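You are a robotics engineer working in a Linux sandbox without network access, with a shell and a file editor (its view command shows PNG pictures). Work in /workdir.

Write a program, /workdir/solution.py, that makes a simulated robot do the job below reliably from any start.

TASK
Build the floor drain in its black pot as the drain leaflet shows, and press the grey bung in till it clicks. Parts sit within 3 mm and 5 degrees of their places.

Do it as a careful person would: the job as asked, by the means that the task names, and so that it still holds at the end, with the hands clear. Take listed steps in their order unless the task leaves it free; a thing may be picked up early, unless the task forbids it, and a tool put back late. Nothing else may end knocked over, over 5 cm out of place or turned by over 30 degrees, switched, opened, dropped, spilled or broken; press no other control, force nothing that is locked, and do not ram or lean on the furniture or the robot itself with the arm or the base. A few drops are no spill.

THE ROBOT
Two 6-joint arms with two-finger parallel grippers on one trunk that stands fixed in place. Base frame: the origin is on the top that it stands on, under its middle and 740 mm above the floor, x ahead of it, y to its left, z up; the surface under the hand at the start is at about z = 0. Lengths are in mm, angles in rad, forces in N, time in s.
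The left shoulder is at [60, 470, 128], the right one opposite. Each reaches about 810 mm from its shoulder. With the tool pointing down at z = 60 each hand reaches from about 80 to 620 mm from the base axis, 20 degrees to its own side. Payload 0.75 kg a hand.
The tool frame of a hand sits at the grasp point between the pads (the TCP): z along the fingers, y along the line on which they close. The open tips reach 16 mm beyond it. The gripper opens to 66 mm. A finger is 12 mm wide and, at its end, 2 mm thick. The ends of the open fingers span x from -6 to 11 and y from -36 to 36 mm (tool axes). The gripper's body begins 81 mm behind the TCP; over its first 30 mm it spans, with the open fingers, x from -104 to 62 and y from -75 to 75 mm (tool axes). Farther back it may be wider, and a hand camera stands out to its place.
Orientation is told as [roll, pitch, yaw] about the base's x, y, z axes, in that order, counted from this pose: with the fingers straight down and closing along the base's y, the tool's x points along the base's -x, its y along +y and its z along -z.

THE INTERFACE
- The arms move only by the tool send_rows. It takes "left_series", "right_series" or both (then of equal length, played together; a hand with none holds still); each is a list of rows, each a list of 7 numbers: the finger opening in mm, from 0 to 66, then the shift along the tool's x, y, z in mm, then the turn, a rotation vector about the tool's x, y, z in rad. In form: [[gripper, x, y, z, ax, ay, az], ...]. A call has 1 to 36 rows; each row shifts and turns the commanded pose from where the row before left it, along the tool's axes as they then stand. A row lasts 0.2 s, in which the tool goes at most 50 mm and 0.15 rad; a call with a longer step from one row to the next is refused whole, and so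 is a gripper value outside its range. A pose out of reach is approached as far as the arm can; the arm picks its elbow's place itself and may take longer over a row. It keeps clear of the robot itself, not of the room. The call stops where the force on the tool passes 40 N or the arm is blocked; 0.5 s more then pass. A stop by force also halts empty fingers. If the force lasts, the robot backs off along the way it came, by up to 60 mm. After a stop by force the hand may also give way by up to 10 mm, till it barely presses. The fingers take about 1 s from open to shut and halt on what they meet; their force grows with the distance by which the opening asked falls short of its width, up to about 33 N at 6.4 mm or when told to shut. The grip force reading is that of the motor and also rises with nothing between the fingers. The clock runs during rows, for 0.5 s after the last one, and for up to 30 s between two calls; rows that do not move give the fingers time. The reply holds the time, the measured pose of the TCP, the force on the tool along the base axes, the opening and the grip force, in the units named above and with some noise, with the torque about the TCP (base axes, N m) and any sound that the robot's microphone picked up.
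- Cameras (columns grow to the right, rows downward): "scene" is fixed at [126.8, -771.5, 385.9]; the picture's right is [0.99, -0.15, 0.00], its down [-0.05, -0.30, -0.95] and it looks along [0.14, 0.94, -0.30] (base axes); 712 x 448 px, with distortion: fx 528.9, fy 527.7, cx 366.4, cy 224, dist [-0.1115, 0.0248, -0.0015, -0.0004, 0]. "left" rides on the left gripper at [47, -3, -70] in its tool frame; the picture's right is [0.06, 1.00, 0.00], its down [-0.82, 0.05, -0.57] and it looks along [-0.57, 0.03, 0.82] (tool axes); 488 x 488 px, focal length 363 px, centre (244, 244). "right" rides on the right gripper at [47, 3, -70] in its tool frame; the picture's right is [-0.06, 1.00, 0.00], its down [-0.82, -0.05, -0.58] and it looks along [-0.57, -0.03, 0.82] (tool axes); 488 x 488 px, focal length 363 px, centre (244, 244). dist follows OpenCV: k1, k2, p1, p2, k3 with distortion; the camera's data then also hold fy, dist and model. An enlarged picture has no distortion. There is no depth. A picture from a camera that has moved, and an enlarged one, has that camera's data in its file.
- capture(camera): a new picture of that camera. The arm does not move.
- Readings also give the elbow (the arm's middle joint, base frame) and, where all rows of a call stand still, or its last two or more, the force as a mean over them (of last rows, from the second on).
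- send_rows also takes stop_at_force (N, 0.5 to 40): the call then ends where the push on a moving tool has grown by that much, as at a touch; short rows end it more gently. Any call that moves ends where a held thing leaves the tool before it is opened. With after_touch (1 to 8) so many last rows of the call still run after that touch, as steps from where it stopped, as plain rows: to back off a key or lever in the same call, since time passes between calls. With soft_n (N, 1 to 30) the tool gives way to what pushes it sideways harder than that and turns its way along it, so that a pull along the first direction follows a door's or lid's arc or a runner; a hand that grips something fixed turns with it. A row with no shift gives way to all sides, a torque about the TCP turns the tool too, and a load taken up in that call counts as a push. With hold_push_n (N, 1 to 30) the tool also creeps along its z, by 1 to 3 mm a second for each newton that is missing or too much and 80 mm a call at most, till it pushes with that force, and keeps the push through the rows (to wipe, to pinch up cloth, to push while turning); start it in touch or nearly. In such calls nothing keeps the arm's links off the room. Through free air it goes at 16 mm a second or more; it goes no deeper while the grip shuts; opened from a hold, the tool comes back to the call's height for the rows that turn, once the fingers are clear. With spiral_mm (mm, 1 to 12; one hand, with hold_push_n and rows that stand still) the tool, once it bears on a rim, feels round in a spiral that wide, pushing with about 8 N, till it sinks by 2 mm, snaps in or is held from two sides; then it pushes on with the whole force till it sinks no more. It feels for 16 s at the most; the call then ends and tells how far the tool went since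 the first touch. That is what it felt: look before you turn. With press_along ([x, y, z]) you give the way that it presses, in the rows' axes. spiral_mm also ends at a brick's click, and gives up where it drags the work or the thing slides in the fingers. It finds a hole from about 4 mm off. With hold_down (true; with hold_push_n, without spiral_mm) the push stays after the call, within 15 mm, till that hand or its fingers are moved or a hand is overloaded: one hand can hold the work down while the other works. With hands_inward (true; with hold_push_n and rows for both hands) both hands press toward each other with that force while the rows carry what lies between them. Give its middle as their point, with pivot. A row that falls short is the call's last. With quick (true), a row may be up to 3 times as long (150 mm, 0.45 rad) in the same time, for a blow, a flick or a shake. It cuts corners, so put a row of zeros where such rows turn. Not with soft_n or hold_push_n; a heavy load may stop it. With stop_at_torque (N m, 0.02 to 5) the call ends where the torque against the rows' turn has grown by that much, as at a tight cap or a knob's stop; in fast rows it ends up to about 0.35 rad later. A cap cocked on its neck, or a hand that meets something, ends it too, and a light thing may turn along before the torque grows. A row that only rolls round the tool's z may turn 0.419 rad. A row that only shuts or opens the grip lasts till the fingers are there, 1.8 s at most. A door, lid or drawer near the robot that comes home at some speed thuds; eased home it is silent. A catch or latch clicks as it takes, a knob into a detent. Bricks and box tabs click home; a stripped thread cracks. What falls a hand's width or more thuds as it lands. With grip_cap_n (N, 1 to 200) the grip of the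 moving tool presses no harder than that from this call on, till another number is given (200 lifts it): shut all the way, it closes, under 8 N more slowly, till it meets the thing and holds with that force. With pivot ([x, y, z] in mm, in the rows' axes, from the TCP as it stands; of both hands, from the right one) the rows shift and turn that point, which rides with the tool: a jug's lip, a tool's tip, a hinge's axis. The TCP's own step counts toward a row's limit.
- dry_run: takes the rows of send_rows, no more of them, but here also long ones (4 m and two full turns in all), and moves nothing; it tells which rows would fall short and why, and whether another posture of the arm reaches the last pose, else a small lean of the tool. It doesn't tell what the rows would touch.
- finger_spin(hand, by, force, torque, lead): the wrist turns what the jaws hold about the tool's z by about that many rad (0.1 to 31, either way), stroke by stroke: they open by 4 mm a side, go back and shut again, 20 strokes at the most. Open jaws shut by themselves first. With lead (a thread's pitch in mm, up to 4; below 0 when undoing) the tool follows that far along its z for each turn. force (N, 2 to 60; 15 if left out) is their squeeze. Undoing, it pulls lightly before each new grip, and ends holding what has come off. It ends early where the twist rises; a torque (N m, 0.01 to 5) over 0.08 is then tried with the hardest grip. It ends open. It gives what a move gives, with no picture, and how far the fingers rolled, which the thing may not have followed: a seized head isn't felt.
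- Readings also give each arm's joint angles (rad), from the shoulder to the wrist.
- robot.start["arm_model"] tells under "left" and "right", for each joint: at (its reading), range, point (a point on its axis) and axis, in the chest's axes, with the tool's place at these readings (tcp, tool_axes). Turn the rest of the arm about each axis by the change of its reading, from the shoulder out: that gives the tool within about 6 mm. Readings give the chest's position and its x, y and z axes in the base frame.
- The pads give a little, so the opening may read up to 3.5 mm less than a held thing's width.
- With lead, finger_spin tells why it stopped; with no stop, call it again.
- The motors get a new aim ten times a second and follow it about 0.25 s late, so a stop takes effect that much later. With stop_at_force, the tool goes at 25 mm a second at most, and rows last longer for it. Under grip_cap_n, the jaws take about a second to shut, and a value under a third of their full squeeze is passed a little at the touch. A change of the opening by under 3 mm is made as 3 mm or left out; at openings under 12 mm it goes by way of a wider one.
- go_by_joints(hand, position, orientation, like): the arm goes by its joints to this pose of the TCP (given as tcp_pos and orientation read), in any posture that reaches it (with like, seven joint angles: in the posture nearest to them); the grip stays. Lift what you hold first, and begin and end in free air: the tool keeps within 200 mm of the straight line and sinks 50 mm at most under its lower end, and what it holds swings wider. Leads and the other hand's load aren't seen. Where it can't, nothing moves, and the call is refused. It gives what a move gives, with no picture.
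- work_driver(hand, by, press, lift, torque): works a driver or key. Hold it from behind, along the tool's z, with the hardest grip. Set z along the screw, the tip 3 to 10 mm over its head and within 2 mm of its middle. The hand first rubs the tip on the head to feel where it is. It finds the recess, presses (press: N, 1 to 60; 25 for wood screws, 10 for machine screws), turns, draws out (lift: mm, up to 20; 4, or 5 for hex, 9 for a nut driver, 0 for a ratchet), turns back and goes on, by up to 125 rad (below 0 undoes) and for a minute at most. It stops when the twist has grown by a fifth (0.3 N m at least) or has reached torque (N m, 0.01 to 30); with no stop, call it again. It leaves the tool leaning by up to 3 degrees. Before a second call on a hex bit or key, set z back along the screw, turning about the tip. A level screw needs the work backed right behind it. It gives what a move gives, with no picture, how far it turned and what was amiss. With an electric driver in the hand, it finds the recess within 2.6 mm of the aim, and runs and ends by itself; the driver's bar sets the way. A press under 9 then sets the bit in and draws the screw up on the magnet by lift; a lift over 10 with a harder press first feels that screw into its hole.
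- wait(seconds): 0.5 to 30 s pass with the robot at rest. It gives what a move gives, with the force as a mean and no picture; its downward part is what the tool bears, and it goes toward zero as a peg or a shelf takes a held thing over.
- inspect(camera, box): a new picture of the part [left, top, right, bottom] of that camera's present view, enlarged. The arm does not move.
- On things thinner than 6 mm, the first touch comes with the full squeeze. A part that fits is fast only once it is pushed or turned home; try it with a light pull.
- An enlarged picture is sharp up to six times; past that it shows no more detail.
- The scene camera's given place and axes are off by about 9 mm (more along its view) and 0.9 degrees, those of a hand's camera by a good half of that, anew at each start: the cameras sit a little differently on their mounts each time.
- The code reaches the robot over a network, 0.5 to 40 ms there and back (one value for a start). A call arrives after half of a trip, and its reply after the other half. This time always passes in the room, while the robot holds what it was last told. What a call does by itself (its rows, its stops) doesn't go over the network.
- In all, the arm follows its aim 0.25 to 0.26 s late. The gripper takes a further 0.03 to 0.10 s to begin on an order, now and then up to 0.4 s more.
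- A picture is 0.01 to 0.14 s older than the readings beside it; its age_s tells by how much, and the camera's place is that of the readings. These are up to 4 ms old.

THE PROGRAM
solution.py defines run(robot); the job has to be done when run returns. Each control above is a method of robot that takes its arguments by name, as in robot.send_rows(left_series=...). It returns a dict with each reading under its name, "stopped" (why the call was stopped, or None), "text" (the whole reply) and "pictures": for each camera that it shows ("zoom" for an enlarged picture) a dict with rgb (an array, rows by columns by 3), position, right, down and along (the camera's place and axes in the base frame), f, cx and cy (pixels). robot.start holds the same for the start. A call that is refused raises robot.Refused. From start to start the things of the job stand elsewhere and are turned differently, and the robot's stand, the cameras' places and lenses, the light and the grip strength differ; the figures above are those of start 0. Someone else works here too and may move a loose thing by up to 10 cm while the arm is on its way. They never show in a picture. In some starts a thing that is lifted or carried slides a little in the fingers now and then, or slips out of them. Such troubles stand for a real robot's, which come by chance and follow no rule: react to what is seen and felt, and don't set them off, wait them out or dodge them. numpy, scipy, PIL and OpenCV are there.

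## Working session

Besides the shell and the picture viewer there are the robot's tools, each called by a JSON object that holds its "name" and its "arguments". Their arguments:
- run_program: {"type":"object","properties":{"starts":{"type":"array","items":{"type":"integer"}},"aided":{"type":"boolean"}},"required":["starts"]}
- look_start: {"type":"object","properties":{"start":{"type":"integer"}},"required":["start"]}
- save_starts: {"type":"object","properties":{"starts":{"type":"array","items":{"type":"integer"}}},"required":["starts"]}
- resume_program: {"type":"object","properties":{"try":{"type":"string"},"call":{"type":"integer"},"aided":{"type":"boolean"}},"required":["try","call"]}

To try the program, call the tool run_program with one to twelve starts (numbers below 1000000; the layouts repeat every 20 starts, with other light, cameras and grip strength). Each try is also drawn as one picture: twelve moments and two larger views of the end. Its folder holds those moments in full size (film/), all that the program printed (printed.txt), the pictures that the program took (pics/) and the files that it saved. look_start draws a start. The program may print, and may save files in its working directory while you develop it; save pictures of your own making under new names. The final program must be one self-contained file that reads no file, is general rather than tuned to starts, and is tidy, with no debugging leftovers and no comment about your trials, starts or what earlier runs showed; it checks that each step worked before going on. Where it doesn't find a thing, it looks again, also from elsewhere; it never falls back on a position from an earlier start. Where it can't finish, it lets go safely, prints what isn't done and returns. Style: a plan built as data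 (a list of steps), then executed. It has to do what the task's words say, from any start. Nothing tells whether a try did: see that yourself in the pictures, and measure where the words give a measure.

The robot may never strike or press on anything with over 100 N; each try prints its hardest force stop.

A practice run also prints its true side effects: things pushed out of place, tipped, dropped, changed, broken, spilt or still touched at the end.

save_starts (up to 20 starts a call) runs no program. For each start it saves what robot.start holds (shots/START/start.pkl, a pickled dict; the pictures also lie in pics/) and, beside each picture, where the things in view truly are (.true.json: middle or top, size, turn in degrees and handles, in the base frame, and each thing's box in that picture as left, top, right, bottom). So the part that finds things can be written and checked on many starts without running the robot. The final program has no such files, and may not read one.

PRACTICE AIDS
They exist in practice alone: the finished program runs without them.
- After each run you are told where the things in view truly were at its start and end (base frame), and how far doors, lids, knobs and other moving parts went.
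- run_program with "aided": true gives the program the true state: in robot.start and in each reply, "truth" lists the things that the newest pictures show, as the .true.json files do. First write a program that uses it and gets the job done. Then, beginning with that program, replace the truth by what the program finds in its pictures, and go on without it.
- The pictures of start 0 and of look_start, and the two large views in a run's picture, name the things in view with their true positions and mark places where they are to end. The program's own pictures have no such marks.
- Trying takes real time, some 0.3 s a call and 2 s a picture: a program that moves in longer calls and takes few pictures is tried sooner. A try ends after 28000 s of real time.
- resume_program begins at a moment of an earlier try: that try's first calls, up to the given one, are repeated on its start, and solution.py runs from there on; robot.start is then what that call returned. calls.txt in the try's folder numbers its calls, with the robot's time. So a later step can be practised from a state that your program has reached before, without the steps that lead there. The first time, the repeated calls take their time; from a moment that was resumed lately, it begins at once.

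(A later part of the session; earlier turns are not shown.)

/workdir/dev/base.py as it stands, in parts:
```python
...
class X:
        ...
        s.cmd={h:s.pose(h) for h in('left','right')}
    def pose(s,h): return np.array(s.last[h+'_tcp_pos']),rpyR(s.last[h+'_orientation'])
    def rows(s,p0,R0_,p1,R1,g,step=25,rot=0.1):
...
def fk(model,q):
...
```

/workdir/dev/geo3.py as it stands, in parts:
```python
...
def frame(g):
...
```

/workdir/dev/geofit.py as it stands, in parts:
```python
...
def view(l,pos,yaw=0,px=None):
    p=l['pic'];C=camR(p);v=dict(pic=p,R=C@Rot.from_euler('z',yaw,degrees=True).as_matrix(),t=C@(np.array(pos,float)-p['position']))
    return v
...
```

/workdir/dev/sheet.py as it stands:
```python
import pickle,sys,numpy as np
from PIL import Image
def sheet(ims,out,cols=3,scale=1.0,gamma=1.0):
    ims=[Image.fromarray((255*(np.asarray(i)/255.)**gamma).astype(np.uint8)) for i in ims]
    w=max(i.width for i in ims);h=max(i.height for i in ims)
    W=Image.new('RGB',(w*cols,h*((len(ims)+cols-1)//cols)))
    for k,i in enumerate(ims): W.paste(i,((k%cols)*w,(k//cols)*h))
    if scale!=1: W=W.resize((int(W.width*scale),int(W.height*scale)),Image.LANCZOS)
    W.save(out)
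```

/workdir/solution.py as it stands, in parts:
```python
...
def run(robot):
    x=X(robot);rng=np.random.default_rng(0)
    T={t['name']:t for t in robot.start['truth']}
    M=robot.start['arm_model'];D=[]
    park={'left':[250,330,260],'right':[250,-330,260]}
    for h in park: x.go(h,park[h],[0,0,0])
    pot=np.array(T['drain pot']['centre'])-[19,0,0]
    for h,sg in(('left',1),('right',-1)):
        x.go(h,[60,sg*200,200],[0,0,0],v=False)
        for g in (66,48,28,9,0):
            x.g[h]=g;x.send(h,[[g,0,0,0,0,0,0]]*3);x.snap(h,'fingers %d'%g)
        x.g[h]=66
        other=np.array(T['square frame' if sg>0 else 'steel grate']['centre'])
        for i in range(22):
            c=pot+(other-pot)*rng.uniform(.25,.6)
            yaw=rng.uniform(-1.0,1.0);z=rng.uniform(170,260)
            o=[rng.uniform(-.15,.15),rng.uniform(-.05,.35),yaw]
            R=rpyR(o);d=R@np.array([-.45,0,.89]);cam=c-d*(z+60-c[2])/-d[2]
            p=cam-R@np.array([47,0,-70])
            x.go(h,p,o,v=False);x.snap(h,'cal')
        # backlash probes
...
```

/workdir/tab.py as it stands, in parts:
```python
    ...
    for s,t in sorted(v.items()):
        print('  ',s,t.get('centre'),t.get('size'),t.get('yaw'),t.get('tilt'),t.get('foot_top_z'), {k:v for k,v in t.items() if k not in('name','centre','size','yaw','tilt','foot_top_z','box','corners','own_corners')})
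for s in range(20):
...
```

View /workdir/v/a.png

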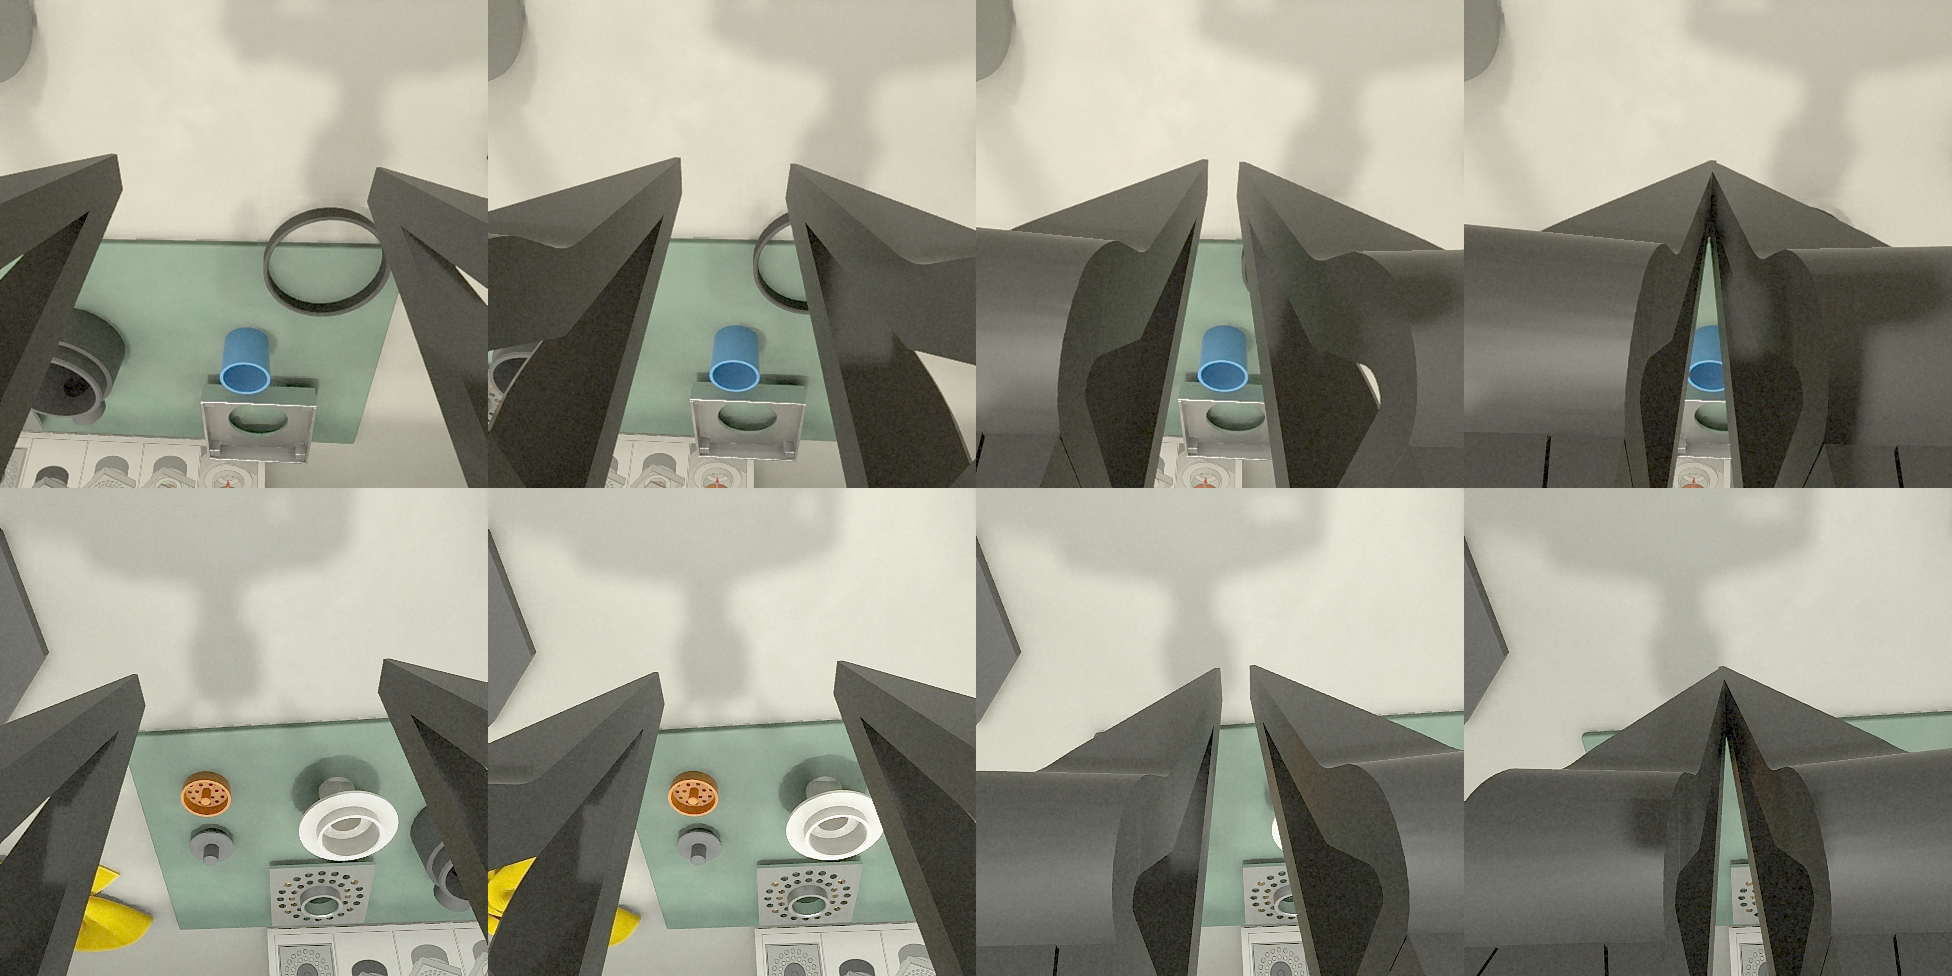

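```bash
cd /workdir; mkdir -p src; cat > src/a_geometry.py <<'E'
"""Builds the floor drain in its pot, part by part, under the eyes of the hand cameras.

Every part has an edge model. Fitting it to a picture gives the part's pose, and the same
fits calibrate the arm. Lengths are in mm, angles in rad, poses are 4 x 4 matrices.
"""
from dataclasses import dataclass, field

import cv2
import numpy as np
from scipy.optimize import least_squares
from scipy.spatial.transform import Rotation

# ---------------------------------------------------------------- poses

UP = np.array([0.0, 0.0, 1.0])
DOWN = np.diag([-1.0, 1.0, -1.0])  # the tool's axes at orientation [0, 0, 0]


def pose(position=(0, 0, 0), axes=None):
    out = np.eye(4)
    out[:3, 3] = position
    if axes is not None:
        out[:3, :3] = axes
    return out


def turn(vector):
    return cv2.Rodrigues(np.array(vector, float))[0]


def turn_of(axes):
    return Rotation.from_matrix(axes[:3, :3]).as_rotvec()


def spin(angle):
    return pose(axes=turn(UP * angle))


def inverse(a):
    return pose(-a[:3, :3].T @ a[:3, 3], a[:3, :3].T)


def apply(a, points):
    return points @ a[:3, :3].T + a[:3, 3]


def shifted(a, shift):
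    return pose(a[:3, 3] + shift, a[:3, :3])


def nudged(a, twist):
    """The pose shifted, and turned about its own origin, along the outer axes."""
    return pose(a[:3, 3] + twist[:3], turn(twist[3:]) @ a[:3, :3])


def gap(a, b):
    """The twist that nudges a into b."""
    return np.r_[b[:3, 3] - a[:3, 3], turn_of(b[:3, :3] @ a[:3, :3].T)]


def length(vector):
    return float(np.linalg.norm(vector))


def unit(vector):
    return vector / (np.linalg.norm(vector, axis=-1, keepdims=True) + 1e-12)


def wrap(angle, period=2 * np.pi):
    return (angle + period / 2) % period - period / 2


def heading(a):
    return float(np.arctan2(a[1, 0], a[0, 0]))


def tilt(a):
    return float(np.arccos(np.clip(a[2, 2], -1, 1)))


def upright(a):
    return pose(a[:3, 3], turn(UP * heading(a)))


# ---------------------------------------------------------------- edge models

def ring(radius, z, centre=(0, 0)):
    count = int(np.clip(2.2 * radius + 20, 0, 130)) if radius > 5 else 12
    a = (np.arange(count) + 0.5) * 2 * np.pi / count
    points = np.c_[centre[0] + radius * np.cos(a), centre[1] + radius * np.sin(a), np.full(count, z)]
    return points, np.c_[-np.sin(a), np.cos(a), 0 * a]


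def line(a, b, spacing=3.0):
    a, b = np.array(a, float), np.array(b, float)
    count = max(3, int(length(b - a) / spacing))
    share = (np.arange(count)[:, None] + 0.5) / count
    return a + share * (b - a), np.tile(unit(b - a), (count, 1))


def join(curves):
    return np.vstack([c[0] for c in curves]), np.vstack([c[1] for c in curves])


def square(half, z):
    corners = [(half, half, z), (-half, half, z), (-half, -half, z), (half, -half, z)]
    return join([line(corners[i - 1], corners[i]) for i in range(4)])


@dataclass
class Solid:
    """An upright tube; its bore and its outside are each round or square."""
    bore: float
    outside: float
    bottom: float
    top: float
    square_bore: bool = False
    square_outside: bool = False
    centre: tuple = (0.0, 0.0)

    def hides(self, points, eye, skin=0.35):
        rays = eye - points
        rays[np.abs(rays) < 1e-9] = 1e-9
        flat, start = rays[:, :2], points[:, :2] - self.centre
        a, b = ((z - points[:, 2]) / rays[:, 2] for z in (self.bottom + skin, self.top - skin))
        enter, leave = np.maximum(np.minimum(a, b), 0), np.minimum(np.maximum(a, b), 1)
        reach = self.outside - skin
        if self.square_outside:
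            a, b = (-reach - start) / flat, (reach - start) / flat
            enter = np.maximum(enter, np.minimum(a, b).max(1))
            leave = np.minimum(leave, np.maximum(a, b).min(1))
        else:
            aa, bb = (flat * flat).sum(1), (flat * start).sum(1)
            root = np.sqrt(np.maximum(bb * bb - aa * ((start * start).sum(1) - reach ** 2), 0))
            enter, leave = np.maximum(enter, (-bb - root) / aa), np.minimum(leave, (root - bb) / aa)
        norm = np.inf if self.square_bore else 2
        widest = np.maximum(*(np.linalg.norm(start + t[:, None] * flat, norm, axis=1) for t in (enter, leave)))
        return (leave > enter) & ((widest > self.bore + skin) | (self.bore == 0))


@dataclass
class Shape:
    """A part's edges and solids, with z up from the middle of its foot."""
    curves: list
    solids: list
    barrels: list = field(default_factory=list)  # (start, end, radius): their outlines count as edges
    period: float = 0.0  # the turn about z after which it looks the same; 0 if round

    def __post_init__(self):
        self.points, self.tangents = join(self.curves)
        self.radius = max(s.outside for s in self.solids)
        self.height = max(s.top for s in self.solids)

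    def hides(self, points, eye):
        return np.any([s.hides(points, eye) for s in self.solids], axis=0)

    def edges_from(self, eye):
        curves = [(self.points, self.tangents)]
        for start, end, radius in self.barrels:
            start, end = np.array(start, float), np.array(end, float)
            axis = unit(end - start)
            out = (eye - start) - axis * (axis @ (eye - start))
            if length(out) > 1.05 * radius:
                cos = radius / length(out)
                for side in (-1, 1):
                    rim = radius * (cos * unit(out) + side * np.sqrt(1 - cos ** 2) * np.cross(axis, unit(out)))
                    curves.append(line(start + rim, end + rim, 2.0))
        points, tangents = join(curves)
        seen = ~self.hides(points, eye)
        return points[seen], tangents[seen]


def barrel(radius, bottom, top):
    return (0, 0, bottom), (0, 0, top), radius


def outlet_end():
    a = np.linspace(-1.2, 1.2, 21)
    return np.c_[92 + 0 * a, 19 * np.sin(a), 25 + 19 * np.cos(a)], np.c_[0 * a, np.cos(a), -np.sin(a)]


CORNERS = [(1, 1), (1, -1), (-1, 1), (-1, -1)]
GRATE_HOLES = [ring(size, 4, (radius * np.cos(a), radius * np.sin(a)))
               for size, radius, count in ((4.2, 33, 16), (4.5, 47, 20))
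               for a in np.arange(count) * 2 * np.pi / count]

SHAPES = {
    "pot": Shape(
        [ring(54, 0), ring(54, 44), ring(49, 44), ring(49, 58), ring(47.5, 60), ring(43.9, 60),
         ring(43.9, 5), ring(28.5, 8), ring(25.7, 8), outlet_end()],
        [Solid(43.9, 54, 0, 44), Solid(43.9, 49, 0, 58), Solid(43.9, 47.5, 0, 60), Solid(0, 54, 0, 5)],
        [barrel(54, 0, 44), ((54, 0, 25), (92, 0, 25), 19)], 2 * np.pi),
    "cup": Shape(
        [ring(24, 0), ring(24, 45), ring(21.4, 45), ring(21.4, 3.3)],
        [Solid(21.4, 24, 0, 45), Solid(0, 24, 0, 3.3)], [barrel(24, 0, 45)]),
    "collar": Shape(
        [ring(53.5, 0), ring(53.5, 16), ring(50.9, 16), ring(49.4, 14.5), ring(49.4, 1.5)],
        [Solid(49.4, 53.5, 1.5, 14.5), Solid(50.9, 53.5, 0, 16)], [barrel(53.5, 0, 16)]),
    "frame": Shape(
        [square(62, 14.4), square(62, 36), square(59.1, 36), square(59.1, 18.4), ring(35.9, 18.4),
         ring(35.9, 14.4), ring(57.5, 0)]
        + [line((47.3 * a, 47.3 * b, 31.8), end) for a, b in CORNERS
           for end in ((47.3 * a, 59 * b, 31.8), (59 * a, 47.3 * b, 31.8))],
        [Solid(59.1, 62, 14.4, 36, True, True), Solid(35.9, 62, 14.4, 18.4, False, True), Solid(54, 57.5, 0, 15)]
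        + [Solid(0, 6, 18, 31.8, True, True, (53.3 * a, 53.3 * b)) for a, b in CORNERS], [], np.pi / 2),
    "tube": Shape(
        [ring(17, 0), ring(42, 46), ring(42, 49), ring(27.5, 49), ring(27.5, 59), ring(25, 59), ring(24, 57.9),
         ring(24, 39), ring(14, 39)],
        [Solid(14, 17, 0, 39), Solid(24, 42, 46, 49), Solid(24, 27.5, 39, 57.9), Solid(25, 27.5, 39, 59),
         Solid(24, 35, 40, 47), Solid(14, 27.5, 36, 39)], [barrel(17, 0, 36)]),
    "basket": Shape(
        [ring(23.5, 0.8), ring(23.5, 14), ring(21, 14), ring(21, 3), ring(4.5, 17), ring(4.5, 3)],
        [Solid(21, 23.5, 0, 14), Solid(0, 23.5, 0, 3), Solid(0, 4.5, 0, 17)],
        [barrel(23.5, 1, 14), barrel(4.5, 3, 17)]),
    "grate": Shape(
        [square(58.5, 0), square(58.5, 4), ring(24, 4), ring(24, 16), ring(20.4, 16), ring(19.4, 15),
         ring(19.4, 0)] + GRATE_HOLES,
        [Solid(19.4, 58.5, 0, 4, False, True), Solid(19.4, 24, 0, 15), Solid(20.4, 24, 0, 16)], [], np.pi / 2),
    "bung": Shape(
        [ring(19, 2), ring(24, 10), ring(24, 11.8), ring(8, 13), ring(8, 28.5), ring(6.5, 30)],
        [Solid(0, 19, 0, 10), Solid(0, 24, 10, 11.8), Solid(0, 8, 0, 28.5), Solid(0, 6.5, 0, 30)],
        [barrel(8, 13, 28.5)]),
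}

E
cat > src/b_vision.py <<'E'

# ---------------------------------------------------------------- fitting models to pictures

class View:
    """One picture without distortion. Poses that are fitted to it are in the camera's frame."""

    def __init__(self, picture):
        self.rgb = picture["rgb"]
        self.focal = picture["f"]
        self.middle = np.array([picture["cx"], picture["cy"]]) - 0.5
        self.size = np.array(self.rgb.shape[1::-1])
        self.free = np.ones(self.rgb.shape[:2], np.uint8)  # 0 where the fingers are
        smooth = cv2.GaussianBlur(255 * (self.rgb.astype(np.float32) / 255) ** 0.7, (0, 0), 0.7)
        self.smooth = smooth
        dx, dy = (cv2.Sobel(cv2.GaussianBlur(smooth, (0, 0), 0.6), -1, *d, scale=0.125) for d in ((1, 0), (0, 1)))
        self.lean = np.dstack([(dx * dx - dy * dy).sum(2), 2 * (dx * dy).sum(2)])
        self.strength = np.sqrt(np.linalg.norm(self.lean, axis=2))
        self.noise = max(float(np.median(self.strength)), 0.4)
        self.fields = {}

    def project(self, points):
        return points[..., :2] / np.maximum(points[..., 2:], 1.0) * self.focal + self.middle

    def rays(self, pixels):
        flat = (np.atleast_2d(pixels) - self.middle) / self.focal
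        return np.c_[flat, np.ones(len(flat))]

    def shows(self, pixels):
        inside = np.all((pixels > 2) & (pixels < self.size - 3), axis=-1)
        spots = np.clip(pixels + 0.5, 0, self.size - 1).astype(int)
        return inside & (self.free[spots[..., 1], spots[..., 0]] > 0)

    def normals(self, points, tangents):
        along = unit(self.project(points + 0.01 * tangents) - self.project(points))
        return np.c_[along[:, 1], -along[:, 0]]

    def field(self, blur):
        """Thin edges as doubled-angle vectors, spread by `blur` pixels."""
        blur = max(0.75, round(4 * blur) / 4) if blur < 2 else round(blur)
        if blur not in self.fields:
            angle = 0.5 * np.arctan2(self.lean[..., 1], self.lean[..., 0])
            x, y = np.meshgrid(*(np.arange(n, dtype=np.float32) for n in self.size))
            ridge = self.free > 0
            for side in (-1, 1):
                ridge &= self.strength >= cv2.remap(self.strength, x + side * np.cos(angle),
                                                    y + side * np.sin(angle), cv2.INTER_LINEAR)
            weight = ridge * np.clip(self.strength / self.noise / 3 - 0.5, 0, 1)
            spread = cv2.GaussianBlur((unit(self.lean) * weight[..., None]).astype(np.float32), (0, 0), blur)
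            spread *= 2.5 * blur
            self.fields[blur] = spread / np.maximum(np.linalg.norm(spread, axis=2, keepdims=True), 1)
        return self.fields[blur]

    def edges(self, shape, place, cover=()):
        """The model's edge points and tangents that are in sight, in the model's frame."""
        points, tangents = shape.edges_from(inverse(place)[:3, 3])
        here = apply(place, points)
        seen = self.shows(self.project(here)) & (here[:, 2] > 20)
        for other, other_place in cover:
            back = inverse(other_place)
            seen &= ~other.hides(apply(back, here), back[:3, 3])
        return points[seen], tangents[seen]

    def sweep(self, shape, place, shifts, blur, cover=(), most=250):
        """How well the model's edges meet the picture's, for each shift of `place`."""
        points, tangents = self.edges(shape, place, cover)
        if len(points) < 15:
            return np.zeros(len(shifts))
        pick = np.linspace(0, len(points) - 1, min(most, len(points))).astype(int)
        points = apply(place, points[pick])
        nx, ny = self.normals(points, tangents[pick] @ place[:3, :3].T).T
        wanted = np.c_[nx * nx - ny * ny, 2 * nx * ny].astype(np.float32)
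        pixels = self.project((points[None] + shifts[:, None]).astype(np.float32)).astype(np.float32)
        found = cv2.remap(self.field(blur), pixels[..., 0], pixels[..., 1], cv2.INTER_LINEAR)
        return np.einsum("spk,pk->s", found, wanted) / len(points)

    def nearest_edges(self, pixels, normals, window):
        """For each point the offset to an edge along its normal, and that edge's weight."""
        steps = np.arange(-window - 1, window + 1.01, 0.5)
        along = np.c_[-normals[:, 1], normals[:, 0]]
        profile = 0
        for side in (-2, -1, 0, 1, 2):
            spots = (pixels + side * along)[:, None] + steps[:, None] * normals[:, None]
            spots = spots.astype(np.float32)
            profile = profile + cv2.remap(self.smooth, spots[..., 0], spots[..., 1], cv2.INTER_LINEAR,
                                          borderMode=cv2.BORDER_REPLICATE) / 5
        slope = np.linalg.norm(profile[:, 2:] - profile[:, :-2], axis=2)
        left, mid, right, steps = slope[:, :-2], slope[:, 1:-1], slope[:, 2:], steps[2:-2]
        peaks = (mid >= right) & (mid > left) & (mid > 2.2 * self.noise)
        merit = peaks * np.minimum(mid, 16 * self.noise) * np.exp(-(steps / window) ** 2)
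        best = np.arange(len(pixels)), merit.argmax(1)
        left, mid, right = left[best], mid[best], right[best]
        offsets = steps[best[1]] + np.clip(0.25 * (left - right) / np.minimum(left - 2 * mid + right, -1e-6), -.5, .5)
        return offsets, (merit[best] > 0) * np.minimum(mid / (9 * self.noise), 1)

    def refine(self, shape, place, prior, slack, cover=(), windows=(4, 3, 2.5, 2, 2)):
        """Pulls the model onto the edges. `slack` (mm, rad) is how far it may be from `prior`."""
        stiffness = np.diag(np.repeat([slack[0] ** -2.0, slack[1] ** -2.0], 3))
        fit = Fit(place, 0.0, 0, np.zeros((6, 6)))
        for window in windows:
            points, tangents = self.edges(shape, place, cover)
            if len(points) < 15:
                return Fit(place, 0.0, 0, np.zeros((6, 6)))
            here = apply(place, points)
            pixels, normals = self.project(here), self.normals(here, tangents @ place[:3, :3].T)
            offsets, weights = self.nearest_edges(pixels, normals, window)
            goals = pixels + offsets[:, None] * normals
            for _ in range(3):
                here = apply(place, points)
                misses = ((goals - self.project(here)) * normals).sum(1)
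                pull = np.c_[normals, -(normals * here[:, :2]).sum(1) / here[:, 2]] * self.focal / here[:, 2:]
                slopes = np.c_[pull, np.cross(here - place[:3, 3], pull)]
                trust = weights / (1 + (misses / max(0.5, window / 4)) ** 2) ** 2
                certainty = slopes.T @ (slopes * trust[:, None])
                step = np.linalg.solve(certainty + stiffness, slopes.T @ (trust * misses) + stiffness @ gap(place, prior))
                place = nudged(place, step)
            met = np.minimum(2 * weights, 1) * np.exp(-(misses / 0.9) ** 2)
            fit = Fit(place, float(met.mean()), len(points), certainty)
        return fit

    def track(self, shape, guess, reach, slack, cover=(), turns=(0.0,)):
        """The best fit within about `reach` mm of the guess."""
        sight = unit(guess[:3, 3] + guess[:3, 2] * shape.height / 2)
        across = unit(np.cross(sight, (0, 1, 0)))
        axes = np.array([across, np.cross(sight, across), sight])
        pixel = max(guess[2, 3] + guess[2, 2] * shape.height / 2, 60) / self.focal
        step = max(reach / 9, 1.2 * pixel)
        grid = np.arange(-reach, reach + step / 2, step)
        deep = np.linspace(-reach, reach, max(3, len(grid) // 3) | 1)
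        shifts = np.stack(np.meshgrid(grid, grid, deep), -1).reshape(-1, 3) @ axes
        starts = []
        for angle in turns:
            start = guess @ spin(angle)
            scores = self.sweep(shape, start, shifts, 0.7 * step / pixel, cover)
            starts += [(scores[i], shifted(start, shifts[i])) for i in peaks_of(scores, shifts, 2.5 * step, 3)]
        starts.sort(key=lambda s: -s[0])
        wide = np.clip(1.5 * step / pixel, 3, 8)
        fits = [self.refine(shape, start, pose(guess[:3, 3], start[:3, :3]), slack, cover, (wide, 3, 2.5, 2, 2))
                for start in [s[1] for s in starts[:4]] + [guess]]
        return max(fits, key=lambda f: f.score)


@dataclass
class Fit:
    place: np.ndarray
    score: float  # the share of the model's edge points in sight that lie on an edge
    count: int
    certainty: np.ndarray


def peaks_of(scores, spots, apart, most):
    scores, found = scores.copy(), []
    while len(found) < most and scores.max() > -np.inf:
        found.append(int(scores.argmax()))
        scores[np.linalg.norm(spots - spots[found[-1]], axis=1) < apart] = -np.inf
    return found

E
cat > dev/util.py <<'E'
import sys,pickle,glob,json,time,os
import numpy as np,cv2
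np.set_printoptions(linewidth=200,suppress=True,precision=2)
sys.path.insert(0,'/workdir/dev')
from sheet import sheet
for _f in sorted(glob.glob('/workdir/src/[a-w]_*.py')): exec(compile(open(_f).read(),_f,'exec'))
def campose(p):
    u,_,v=np.linalg.svd(np.array([p['right'],p['down'],p['along']]).T);return pose(p['position'],u@v)
def toolpose(r,h): return pose(r[h+'_tcp_pos'],Rotation.from_euler('xyz',r[h+'_orientation']).as_matrix()@DOWN)
def overlay(v,items,scale=2,gamma=.6,cover=()):
    im=cv2.resize((255*(v.rgb/255.)**gamma*(0.6+0.4*v.free[...,None])).astype(np.uint8),None,fx=scale,fy=scale,interpolation=cv2.INTER_CUBIC)
    cols=[(255,0,0),(0,255,255),(255,255,0),(255,0,255),(0,255,0),(0,80,255),(255,128,0),(255,255,255)]
    for k,(sh,pl) in enumerate(items):
        P,_=v.edges(sh,pl,[o for j,o in enumerate(items) if j!=k]+list(cover))
        for q in v.project(apply(pl,P)): cv2.circle(im,tuple(int(a) for a in ((q+.5)*scale-.5)*16),14,cols[k%8],-1,cv2.LINE_AA,4)
    return im
NAMES={'drain pot':'pot','trap cup':'cup','rubber collar':'collar','square frame':'frame','dip tube':'tube','hair basket':'basket','steel grate':'grate','hose bung':'bung'}
def truth_places(things):
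    out={}
    for t in things:
        if t['name'] in NAMES:
            n=NAMES[t['name']];c=np.array(t['centre'],float);c[2]=t['foot_top_z'][0] if t['tilt']==0 else c[2]-SHAPES[n].height/2
            a=np.radians(t['yaw']+90)
            if n=='pot': c[:2]-=19*np.array([np.cos(a),np.sin(a)])
            out[n]=pose(c)@spin(a)
    return out
E
cat > dev/cal1.py <<'E'
from util import *
L=pickle.load(open('runs/006_start0/log.pkl','rb'))
W=truth_places(json.load(open('shots/0/pics/000_scene.true.json'))['things'])
def group(names):
    cur=[];so=[];ba=[]
    for n in names:
        s=SHAPES[n];a=W[n];cur.append((apply(a,s.points),s.tangents@a[:3,:3].T))
        so+=[Solid(x.bore,x.outside,x.bottom+a[2,3],x.top+a[2,3],x.square_bore,x.square_outside,tuple(apply(a,np.array([*x.centre,0]))[:2])) for x in s.solids]
        ba+=[(apply(a,np.array(p,float)),apply(a,np.array(q,float)),r) for p,q,r in s.barrels]
    return Shape(cur,so,ba)
G={'left':group(['pot','frame','cup']),'right':group(['pot','grate','tube'])}
out=[];ims=[]
for l in L:
    if l['tag']!='cal' and not l['tag'].startswith('play'): continue
    h=l['cam'];v=View(l['pic']);C=campose(l['pic'])
    cv2.fillPoly(v.free,[np.array([(0,185),(125,145),(150,205),(70,488),(0,488)]),np.array([(488,190),(380,155),(362,205),(450,488),(488,488)])],0)
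    E=pose(axes=turn(np.radians([3.5,-.4,2.2] if h=='left' else [-1.2,-1.9,-3])))
    C0=pose(C[:3,3],E[:3,:3].T@C[:3,:3]);t0=time.time()
    name='grate' if h=='right' else 'pot'
    f=v.track(SHAPES[name],inverse(C0)@W[name],18,(20,.03),turns=(-.04,0,.04))
    g=f.place@inverse(W[name]);f2=v.refine(G[h],g,g,(1e3,1),windows=(6,5,4,3,2,2,2))
    Ct=inverse(f2.place);d=gap(C,Ct)
    print(h,l['tag'],'%.2f %.2f'%(f.score,f2.score),d[:3],np.degrees(d[3:]),np.array(l['read'][h+'_joint angles'])[[0,1,3,4,5,6]],'%.2fs'%(time.time()-t0))
    out.append((h,l['tag'],f2.score,C,Ct,l['read']))
    if len(out)%19==1: ims.append(overlay(v,[(G[h],f2.place)]))
pickle.dump((out,L[-1]['M']),open('cal1.pkl','wb'))
sheet(ims,'v/a.png',cols=2,scale=.8)
E
python3 dev/cal1.py | awk 'NR%4==1 || /play/'
```

```text
left cal 0.84 0.69 [ 1.64 -1.09  0.11] [-4.91 -0.53 -4.28] [0.78 0.51 1.1  0.22 1.74 0.36] 0.21s
left cal 0.79 0.77 [ 0.19 -2.46 -1.29] [-4.25  1.17 -4.58] [1.01 0.56 0.81 0.01 1.97 0.27] 0.19s
left cal 0.82 0.77 [-1.74 -1.35  1.13] [-4.25 -0.31 -4.04] [0.91 0.32 1.24 0.09 1.67 0.56] 0.20s
left cal 0.82 0.67 [ 0.15 -2.7   1.43] [-3.61  0.56 -4.84] [0.97 0.36 1.27 0.   1.58 0.37] 0.19s
left cal 0.57 0.36 [-8.98  6.61 -5.31] [-3.    1.38 -2.88] [0.94 0.47 1.1  0.07 1.73 1.12] 0.19s
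left cal 0.80 0.77 [-1.85 -1.5   0.63] [-3.6   1.24 -4.71] [ 1.05  0.37  1.14 -0.05  1.77  0.68] 0.20s
left play 0 0.79 0.77 [-2.91  0.76  2.5 ] [-4.67 -0.31 -4.05] [0.95 0.53 0.99 0.18 1.7  1.14] 0.20s
left play 0 0.77 0.77 [-1.43  1.76  2.23] [-4.7  -0.33 -3.8 ] [0.95 0.53 1.01 0.18 1.69 1.14] 0.20s
left play 3 0.77 0.77 [-2.25  1.21  2.39] [-4.78 -0.26 -3.89] [0.95 0.53 1.01 0.19 1.7  1.14] 0.20s
left play 3 0.77 0.77 [-2.07  1.52  2.16] [-4.69 -0.37 -3.94] [0.95 0.53 1.   0.18 1.7  1.14] 0.19s
left play 4 0.77 0.77 [-2.32  1.88  2.5 ] [-4.53 -0.11 -3.98] [0.95 0.53 1.   0.19 1.71 1.14] 0.19s
left play 4 0.79 0.77 [-2.    1.01  2.43] [-4.72 -0.39 -3.96] [0.95 0.53 1.   0.18 1.69 1.15] 0.19s
left play 5 0.78 0.78 [-2.13  1.3   2.42] [-4.72 -0.35 -3.88] [0.95 0.53 1.   0.18 1.7  1.14] 0.20s
left play 5 0.78 0.78 [-2.03  1.7   2.32] [-4.77 -0.36 -4.14] [0.95 0.53 1.   0.18 1.7  1.14] 0.20s
right cal 0.79 0.79 [-2.89 -7.57  5.95] [1.2  1.76 0.47] [1.1  0.36 1.03 0.05 1.75 1.22] 0.22s
right cal 0.79 0.79 [-0.42 -8.86  6.08] [1.36 1.87 0.45] [1.07 0.5  0.85 0.01 1.94 0.84] 0.20s
right cal 0.78 0.81 [-1.58 -7.47  6.78] [ 1.61  1.43 -0.13] [0.87 0.36 1.21 0.28 1.58 0.99] 0.21s
right cal 0.78 0.79 [-2.17 -5.61  7.86] [ 1.57  1.55 -0.26] [0.85 0.44 1.22 0.24 1.5  1.3 ] 0.21s
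right cal 0.75 0.76 [-3.73 -5.59  8.07] [1.41 1.6  0.07] [1.01 0.55 0.79 0.17 1.8  1.71] 0.20s
right play 0 0.81 0.81 [-1.91 -6.47  7.23] [ 1.32  1.75 -0.19] [1.02 0.42 1.14 0.15 1.64 1.07] 0.20s
right play 0 0.80 0.81 [-0.98 -6.98  6.84] [ 1.33  1.73 -0.31] [1.02 0.41 1.15 0.14 1.64 1.07] 0.19s
right play 3 0.80 0.81 [-1.63 -6.79  7.28] [ 1.37  1.79 -0.26] [1.02 0.41 1.15 0.15 1.64 1.07] 0.20s
right play 3 0.81 0.81 [-1.43 -6.99  6.83] [ 1.26  1.67 -0.23] [1.02 0.41 1.15 0.14 1.64 1.07] 0.20s
right play 4 0.80 0.80 [-1.7  -7.03  7.22] [ 1.24  1.8  -0.21] [1.02 0.41 1.15 0.15 1.64 1.07] 0.19s
right play 4 0.81 0.81 [-1.86 -6.71  7.04] [ 1.36  1.72 -0.23] [1.02 0.41 1.15 0.14 1.62 1.07] 0.19s
right play 5 0.81 0.81 [-1.84 -6.83  7.28] [ 1.32  1.74 -0.23] [1.02 0.41 1.15 0.15 1.64 1.08] 0.21s
right play 5 0.82 0.82 [-1.63 -6.79  7.02] [ 1.33  1.74 -0.17] [1.02 0.41 1.15 0.15 1.64 1.06] 0.20s
```

```bash
cd /workdir; cat > dev/cal2.py <<'E'
from util import *
from base import fk
out,M=pickle.load(open('cal1.pkl','rb'))
for h in('left','right'):
    D=[o for o in out if o[0]==h and o[2]>.6]
    X=[inverse(toolpose(o[5],h))@o[3] for o in D]
    print('mount spread',np.std([gap(X[0],x) for x in X],0)*[1,1,1,1e3,1e3,1e3],X[0][:3,3])
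    print('fk vs read',np.std([fk(M[h],o[5][h+'_joint angles'])[0]-o[5][h+'_tcp_pos'] for o in D],0),np.mean([fk(M[h],o[5][h+'_joint angles'])[0]-o[5][h+'_tcp_pos'] for o in D],0))
    Js=[fk(M[h],o[5][h+'_joint angles'])[2] for o in D]
    def pred(x,o,J):
        T=toolpose(o[5],h);d=J@x[:6];Tt=nudged(T,d)
        C=Tt@inverse(T)@o[3]
        return C@nudged(np.eye(4),x[6:12])
    def res(x):
        r=[gap(pred(x,o,J),o[4])*[1,1,1,300,300,300] for o,J in zip(D,Js)]
        return np.r_[np.concatenate(r),x[:6]/.05*.5,x[6:9]/4*.5,x[9:12]/.008*.5]
    x=least_squares(res,np.zeros(12),loss='soft_l1').x
    print(h,'joint off deg',np.degrees(x[:6]),'mount',x[6:9],np.degrees(x[9:]))
    R=np.array([gap(pred(x,o,J),o[4]) for o,J in zip(D,Js)]);print(' rms',R[:,:3].std(0),np.degrees(R[:,3:].std(0)))
    for o,J,r in list(zip(D,Js,R))[-14:]:
        r2=np.r_[r[:3]+np.cross(r[3:],np.array(o[5][h+'_tcp_pos'])-o[3][:3,3]),r[3:]]
        print('   ',o[1],r2[:3],np.linalg.solve(J,r2)*1000,(np.array(o[5][h+'_joint angles'])[[0,1,3,4,5,6]]*1000).astype(int))
E
python3 dev/cal2.py
```

```text
mount spread [0.22 0.17 0.17 0.96 1.   1.09] [ 47.01  -2.14 -69.99]
fk vs read [0.27 0.28 0.25] [ 0.14 -0.   -0.03]
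left joint off deg [ 0.2  -1.35  1.16  1.87 -2.51 -4.16] mount [0.76 1.36 4.59] [-0.01 -0.58 -0.07]
 rms [0.93 1.01 0.87] [0.16 0.11 0.22]
    cal [-1.61 -1.08  0.96] [ 6.48  4.3  -9.37 -4.12  9.49  4.86] [1100  169 1337   17 1557  997]
    cal [-0.69 -0.67  1.59] [  3.26   3.44 -10.4   -2.55  11.28  -2.71] [ 967  361 1272    2 1576  367]
    cal [ 0.07  1.96 -1.41] [ -3.59 -13.05  28.92   2.05 -14.49  -9.78] [ 904  691  635  180 1911 1792]
    cal [-0.26 -0.2  -0.98] [  0.46 -37.43  77.96  -3.7  -41.52  -5.4 ] [ 990  826  253  140 2208 1478]
    cal [1.24 0.25 1.7 ] [ -2.04   5.16 -13.43  -1.07  12.29   0.43] [ 819  253 1316  258 1518 1419]
    cal [-2.23 -1.63  0.29] [ 5.98  5.37 -8.78  0.67  8.87  7.21] [1052  370 1143  -54 1772  682]
    play 0 [-0.71 -0.15 -0.14] [ 1.31 -2.38  4.42  0.08 -3.38  1.01] [ 955  532  995  185 1696 1143]
    play 0 [ 0.76  0.97 -0.34] [-2.44 -3.49  6.88 -0.13 -5.05  0.8 ] [ 948  532 1012  183 1693 1143]
    play 3 [-0.14  0.29 -0.23] [-0.8  -3.11  6.1   1.61 -4.6   0.66] [ 949  531 1006  190 1695 1140]
    play 3 [ 0.18  0.64 -0.37] [-0.77 -3.87  7.53 -0.88 -5.59  0.33] [ 949  531 1002  183 1700 1140]
    play 4 [-0.33  1.22 -0.13] [-1.09 -2.57  5.04  0.5   0.92  0.15] [ 949  531 1000  187 1709 1143]
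    play 4 [ 0.25  0.06 -0.19] [-0.49 -2.17  4.11 -0.11 -4.67  0.64] [ 951  531 1000  182 1691 1145]
    play 5 [ 0.08  0.42 -0.16] [-0.69 -3.5   6.29  0.02 -5.01  1.36] [ 951  531 1004  185 1695 1143]
    play 5 [ 0.25  0.61 -0.25] [-1.09 -3.93  7.29 -0.27 -5.65 -3.71] [ 951  531 1004  185 1695 1138]
mount spread [0.24 0.16 0.21 1.15 0.95 1.11] [ 47.2    2.52 -70.27]
fk vs read [0.28 0.23 0.36] [ 0.08 -0.08  0.  ]
right joint off deg [-0.79 -0.63  0.24  2.2   0.13 -0.5 ] mount [-4.54 -0.97 -1.68] [ 0.04 -0.09 -0.07]
 rms [0.46 0.37 0.34] [0.08 0.09 0.19]
    cal [ 0.04  0.03 -0.21] [-0.42 -6.95 14.31 -0.12 -8.48 -1.5 ] [ 972  850  319  220 2192 1056]
    cal [0.06 0.5  0.48] [-0.19  2.08 -4.59  1.45  3.05 -3.5 ] [1038  232 1319   72 1339 2070]
    cal [-0.26  0.16  0.1 ] [ 1.2  -2.45  3.69 -1.69 -3.68  3.41] [1008  553  785  168 1801 1709]
    cal [-0.22  0.44 -0.17] [-0.28  1.61 -2.04  2.89  1.12  4.57] [ 960  546 1044    2 1758   91]
    cal [-0.62  0.34 -0.09] [ 0.55  2.78 -4.2   2.36  5.2  -6.04] [1131  321 1368  -38 1349 1407]
    cal [ 0.03 -0.25 -0.37] [ 0.04 -0.84  2.48 -1.1  -1.58  3.24] [ 894  447 1049  157 1798  236]
    play 0 [-0.42  0.39  0.17] [ 1.43  0.47 -1.37 -0.52  0.69  0.65] [1025  421 1140  147 1637 1072]
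    play 0 [ 0.56 -0.21 -0.21] [-0.98  0.23  0.26 -0.64 -0.64  0.21] [1018  414 1147  145 1635 1072]
    play 3 [-0.17  0.06  0.19] [ 0.16 -0.32 -0.07  0.55  0.14  0.53] [1018  414 1147  152 1635 1073]
    play 3 [ 0.22 -0.25 -0.16] [ 0.26 -0.21  0.66 -2.19 -0.25  0.18] [1018  414 1145  143 1637 1072]
    play 4 [-0.23 -0.3   0.14] [ 0.29 -0.06 -0.35 -0.47  2.14  0.18] [1018  412 1145  147 1642 1073]
    play 4 [-0.28  0.18  0.09] [ 0.88 -0.61  0.61 -0.41 -0.94  0.66] [1018  412 1147  145 1623 1073]
    play 5 [-0.28 -0.02  0.24] [ 0.69 -0.63  0.14 -0.5   0.4   0.77] [1018  412 1147  147 1637 1077]
    play 5 [-0.11  0.11  0.01] [ 0.52  0.17 -0.36 -0.46  0.11 -0.45] [1018  410 1147  147 1635 1065]
```

```bash
cd /workdir; cat > dev/fing.py <<'E'
from util import *
L=pickle.load(open('runs/006_start0/log.pkl','rb'))
def nominal(h):
    s=1 if h=='left' else -1
    along=unit(np.array([-.5745,.0345*s,.818]));right=np.array([.0602*s,1,0]);right=unit(right-along*(along@right))
    return pose([47.15,-2.7*s,-70.1],np.array([right,np.cross(along,right),along]).T)
S=[]  # (mount index, hand, opening, view)
for l in L:
    if l['tag'].startswith('fingers') and l['read'][l['cam']+'_gripper_width']>5: S.append((0 if l['cam']=='left' else 1,l['cam'],l['read'][l['cam']+'_gripper_width'],View(l['pic'])))
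k=2
for s in range(1,20):
    st=pickle.load(open(f'shots/{s}/start.pkl','rb'))
    for h in('left','right'): S.append((k,h,66.,View(st['pictures'][h])));k+=1
g=np.array([8,-.3,18, -2,-.3,18, -16,1.5,-20, 8,1.,18, 15,25,-20.])
def model(g,w):
    A,B,B2,A1,A2=g.reshape(5,3);cs=[]
    for s in(-1,1):
        f=lambda p:(p[0],s*(p[1]+w/2),p[2])
        for a,b,n,t0,t1 in((A,B,8,.1,.9),(B,B2,20,.03,1),(A1,A2,16,.03,.75)):
            a=np.array(f(a));b=np.array(f(b));t=np.linspace(t0,t1,n)[:,None];cs.append((a+t*(b-a),np.tile(unit(b-a),(n,1))))
    return join(cs)
# first guess from picked pixels (left hand, openings 66 and 28)
def tri(p66,p28):
    v=S[0][3];N=nominal('left');r1=N[:3,:3]@v.rays(p66)[0];r2=N[:3,:3]@v.rays(p28)[0]
    t=np.linalg.lstsq(np.c_[r1,-r2],np.array([0,-19.,0]),rcond=None)[0];P=N[:3,3]+t[0]*r1;return P[0],-P[1]-33,P[2]
print(tri((117,155),(192,158)),tri((122,188),(193,192)))
def onplane(px,ax,val):
    v=S[0][3];N=nominal('left');r=N[:3,:3]@v.rays(px)[0];P=N[:3,3]+r*(val-N[ax,3])/r[ax];return P[0],-P[1]-33,P[2]
g=np.r_[tri((117,155),(192,158)),tri((122,188),(193,192)),onplane((0,450),1,-35.5),tri((112,154),(187,157)),onplane((0,188),2,0)];print(g)
X=np.zeros((k,6))
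def place(x,h): return inverse(nominal(h)@nudged(np.eye(4),x))
def sh(g,w): return Shape([model(g,w)],[Solid(0,.1,500,501)])
def solve(idx,g,X,w,geo):
    Mt=[]
    for i in idx:
        m,h,op,v=S[i];P,T=model(g,op);pl=place(X[m],h);here=apply(pl,P);px=v.project(here);n=v.normals(here,T@pl[:3,:3].T)
        d,wt=v.nearest_edges(px,n,w);Mt.append((px+d[:,None]*n,n,wt*v.shows(px)))
    ms=sorted({S[i][0] for i in idx})
    def res(y):
        gg=g+y[:15]*geo;o=[y[:15]*.1]
        XX=X.copy();XX[ms]=y[15:].reshape(-1,6)*[1,1,1,.01,.01,.01]
        for i,(q,n,wt) in zip(idx,Mt):
            m,h,op,v=S[i];o.append(((v.project(apply(place(XX[m],h),model(gg,op)[0]))-q)*n).sum(1)*wt)
        o.append((XX[ms]/[3,3,3,.005,.005,.005]).ravel()*.5);return np.concatenate(o)
    r=least_squares(res,np.r_[np.zeros(15),(X[ms]/[1,1,1,.01,.01,.01]).ravel()],loss='soft_l1',f_scale=.6,max_nfev=8)
    X=X.copy();X[ms]=r.x[15:].reshape(-1,6)*[1,1,1,.01,.01,.01];return g+r.x[:15]*geo,X,np.median(abs(r.fun))
for w in(14,10,6,4,3,2): g,X,e=solve(range(4),g,X,w,1)
print(g.reshape(5,3),e)
sc=[]
for i,(m,h,op,v) in enumerate(S):
    if m==0 or (m==1 and op<60): continue
    f=v.track(sh(g,op),inverse(nominal(h)),13,(6,.006));X[m]=gap(np.eye(4),inverse(nominal(h))@inverse(f.place));sc.append(f.score)
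print(np.round(sc,2));print(X.mean(0),X.std(0))
# move the gauge to the mean mount
d=np.mean([nominal(h)[:3,:3]@X[m,:3] for m,h,op,v in S[7:]],0);print('mean shift',d)
g=(g.reshape(5,3)-[d[0],0,d[2]]).ravel()
for m,h in {(s[0],s[1]) for s in S}: X[m,:3]-=nominal(h)[:3,:3].T@[d[0],0,d[2]]
for w in(3,2): g,X,e=solve(range(28),g,X,w,1)
print(g.reshape(5,3),e);print(X[:2]*[1,1,1,57,57,57],X[:22].mean(0)*[1,1,1,57,57,57],X[:22].std(0)*[1,1,1,57,57,57])
sheet([overlay(S[i][3],[(sh(g,S[i][2]),place(X[S[i][0]],S[i][1]))],scale=1) for i in(0,2,3,4,9,12)],'v/a.png',cols=3)
E
time python3 dev/fing.py
```

```text
(np.float64(10.619674262790092), np.float64(-0.28350052470342746), np.float64(18.249915965024755)) (np.float64(1.4236235413364398), np.float64(-0.376850362473526), np.float64(18.10265663652291))
[ 10.62  -0.28  18.25   1.42  -0.38  18.1  -11.13   2.5  -43.63  10.74   1.01  18.43   9.25  19.46   0.  ]
[[ 11.3   -0.04  17.38]
 [  1.67  -0.13  17.2 ]
 [-20.49   6.1  -43.47]
 [ 10.61  -1.87  23.08]
 [ 15.63  11.53  -3.51]] 0.10882244888960842
[0.85 0.88 0.9  0.44 0.9  0.8  0.86 0.66 0.75 0.71 0.86 0.86 0.6  0.78 0.85 0.87 0.61 0.88 0.93 0.81 0.86 0.57 0.61 0.78 0.5  0.7  0.59 0.87 0.87 0.74 0.8  0.88 0.87 0.9  0.46 0.77 0.88 0.73 0.87]
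[ 0.53 -3.57 -0.61 -0.   -0.   -0.  ] [3.15 3.56 4.9  0.   0.   0.  ]
mean shift [3.34 0.57 1.6 ]
[[  4.24  -0.07  15.65]
 [ -0.65  -0.14  15.39]
 [-25.98   6.97 -53.8 ]
 [  8.52  -0.41  19.02]
 [ 12.44   9.18  -0.87]] 0.09051573502824978
[[-0.26  2.91 -0.12 -0.03 -0.3   0.29]
 [-3.6  -0.7  -5.27 -0.01 -0.49  0.25]] [ 0.18  0.02  0.05  0.05 -0.12 -0.08] [2.95 2.67 4.43 0.35 0.39 0.33]
real	0m13.132s
user	0m14.430s
sys	0m0.534s
```

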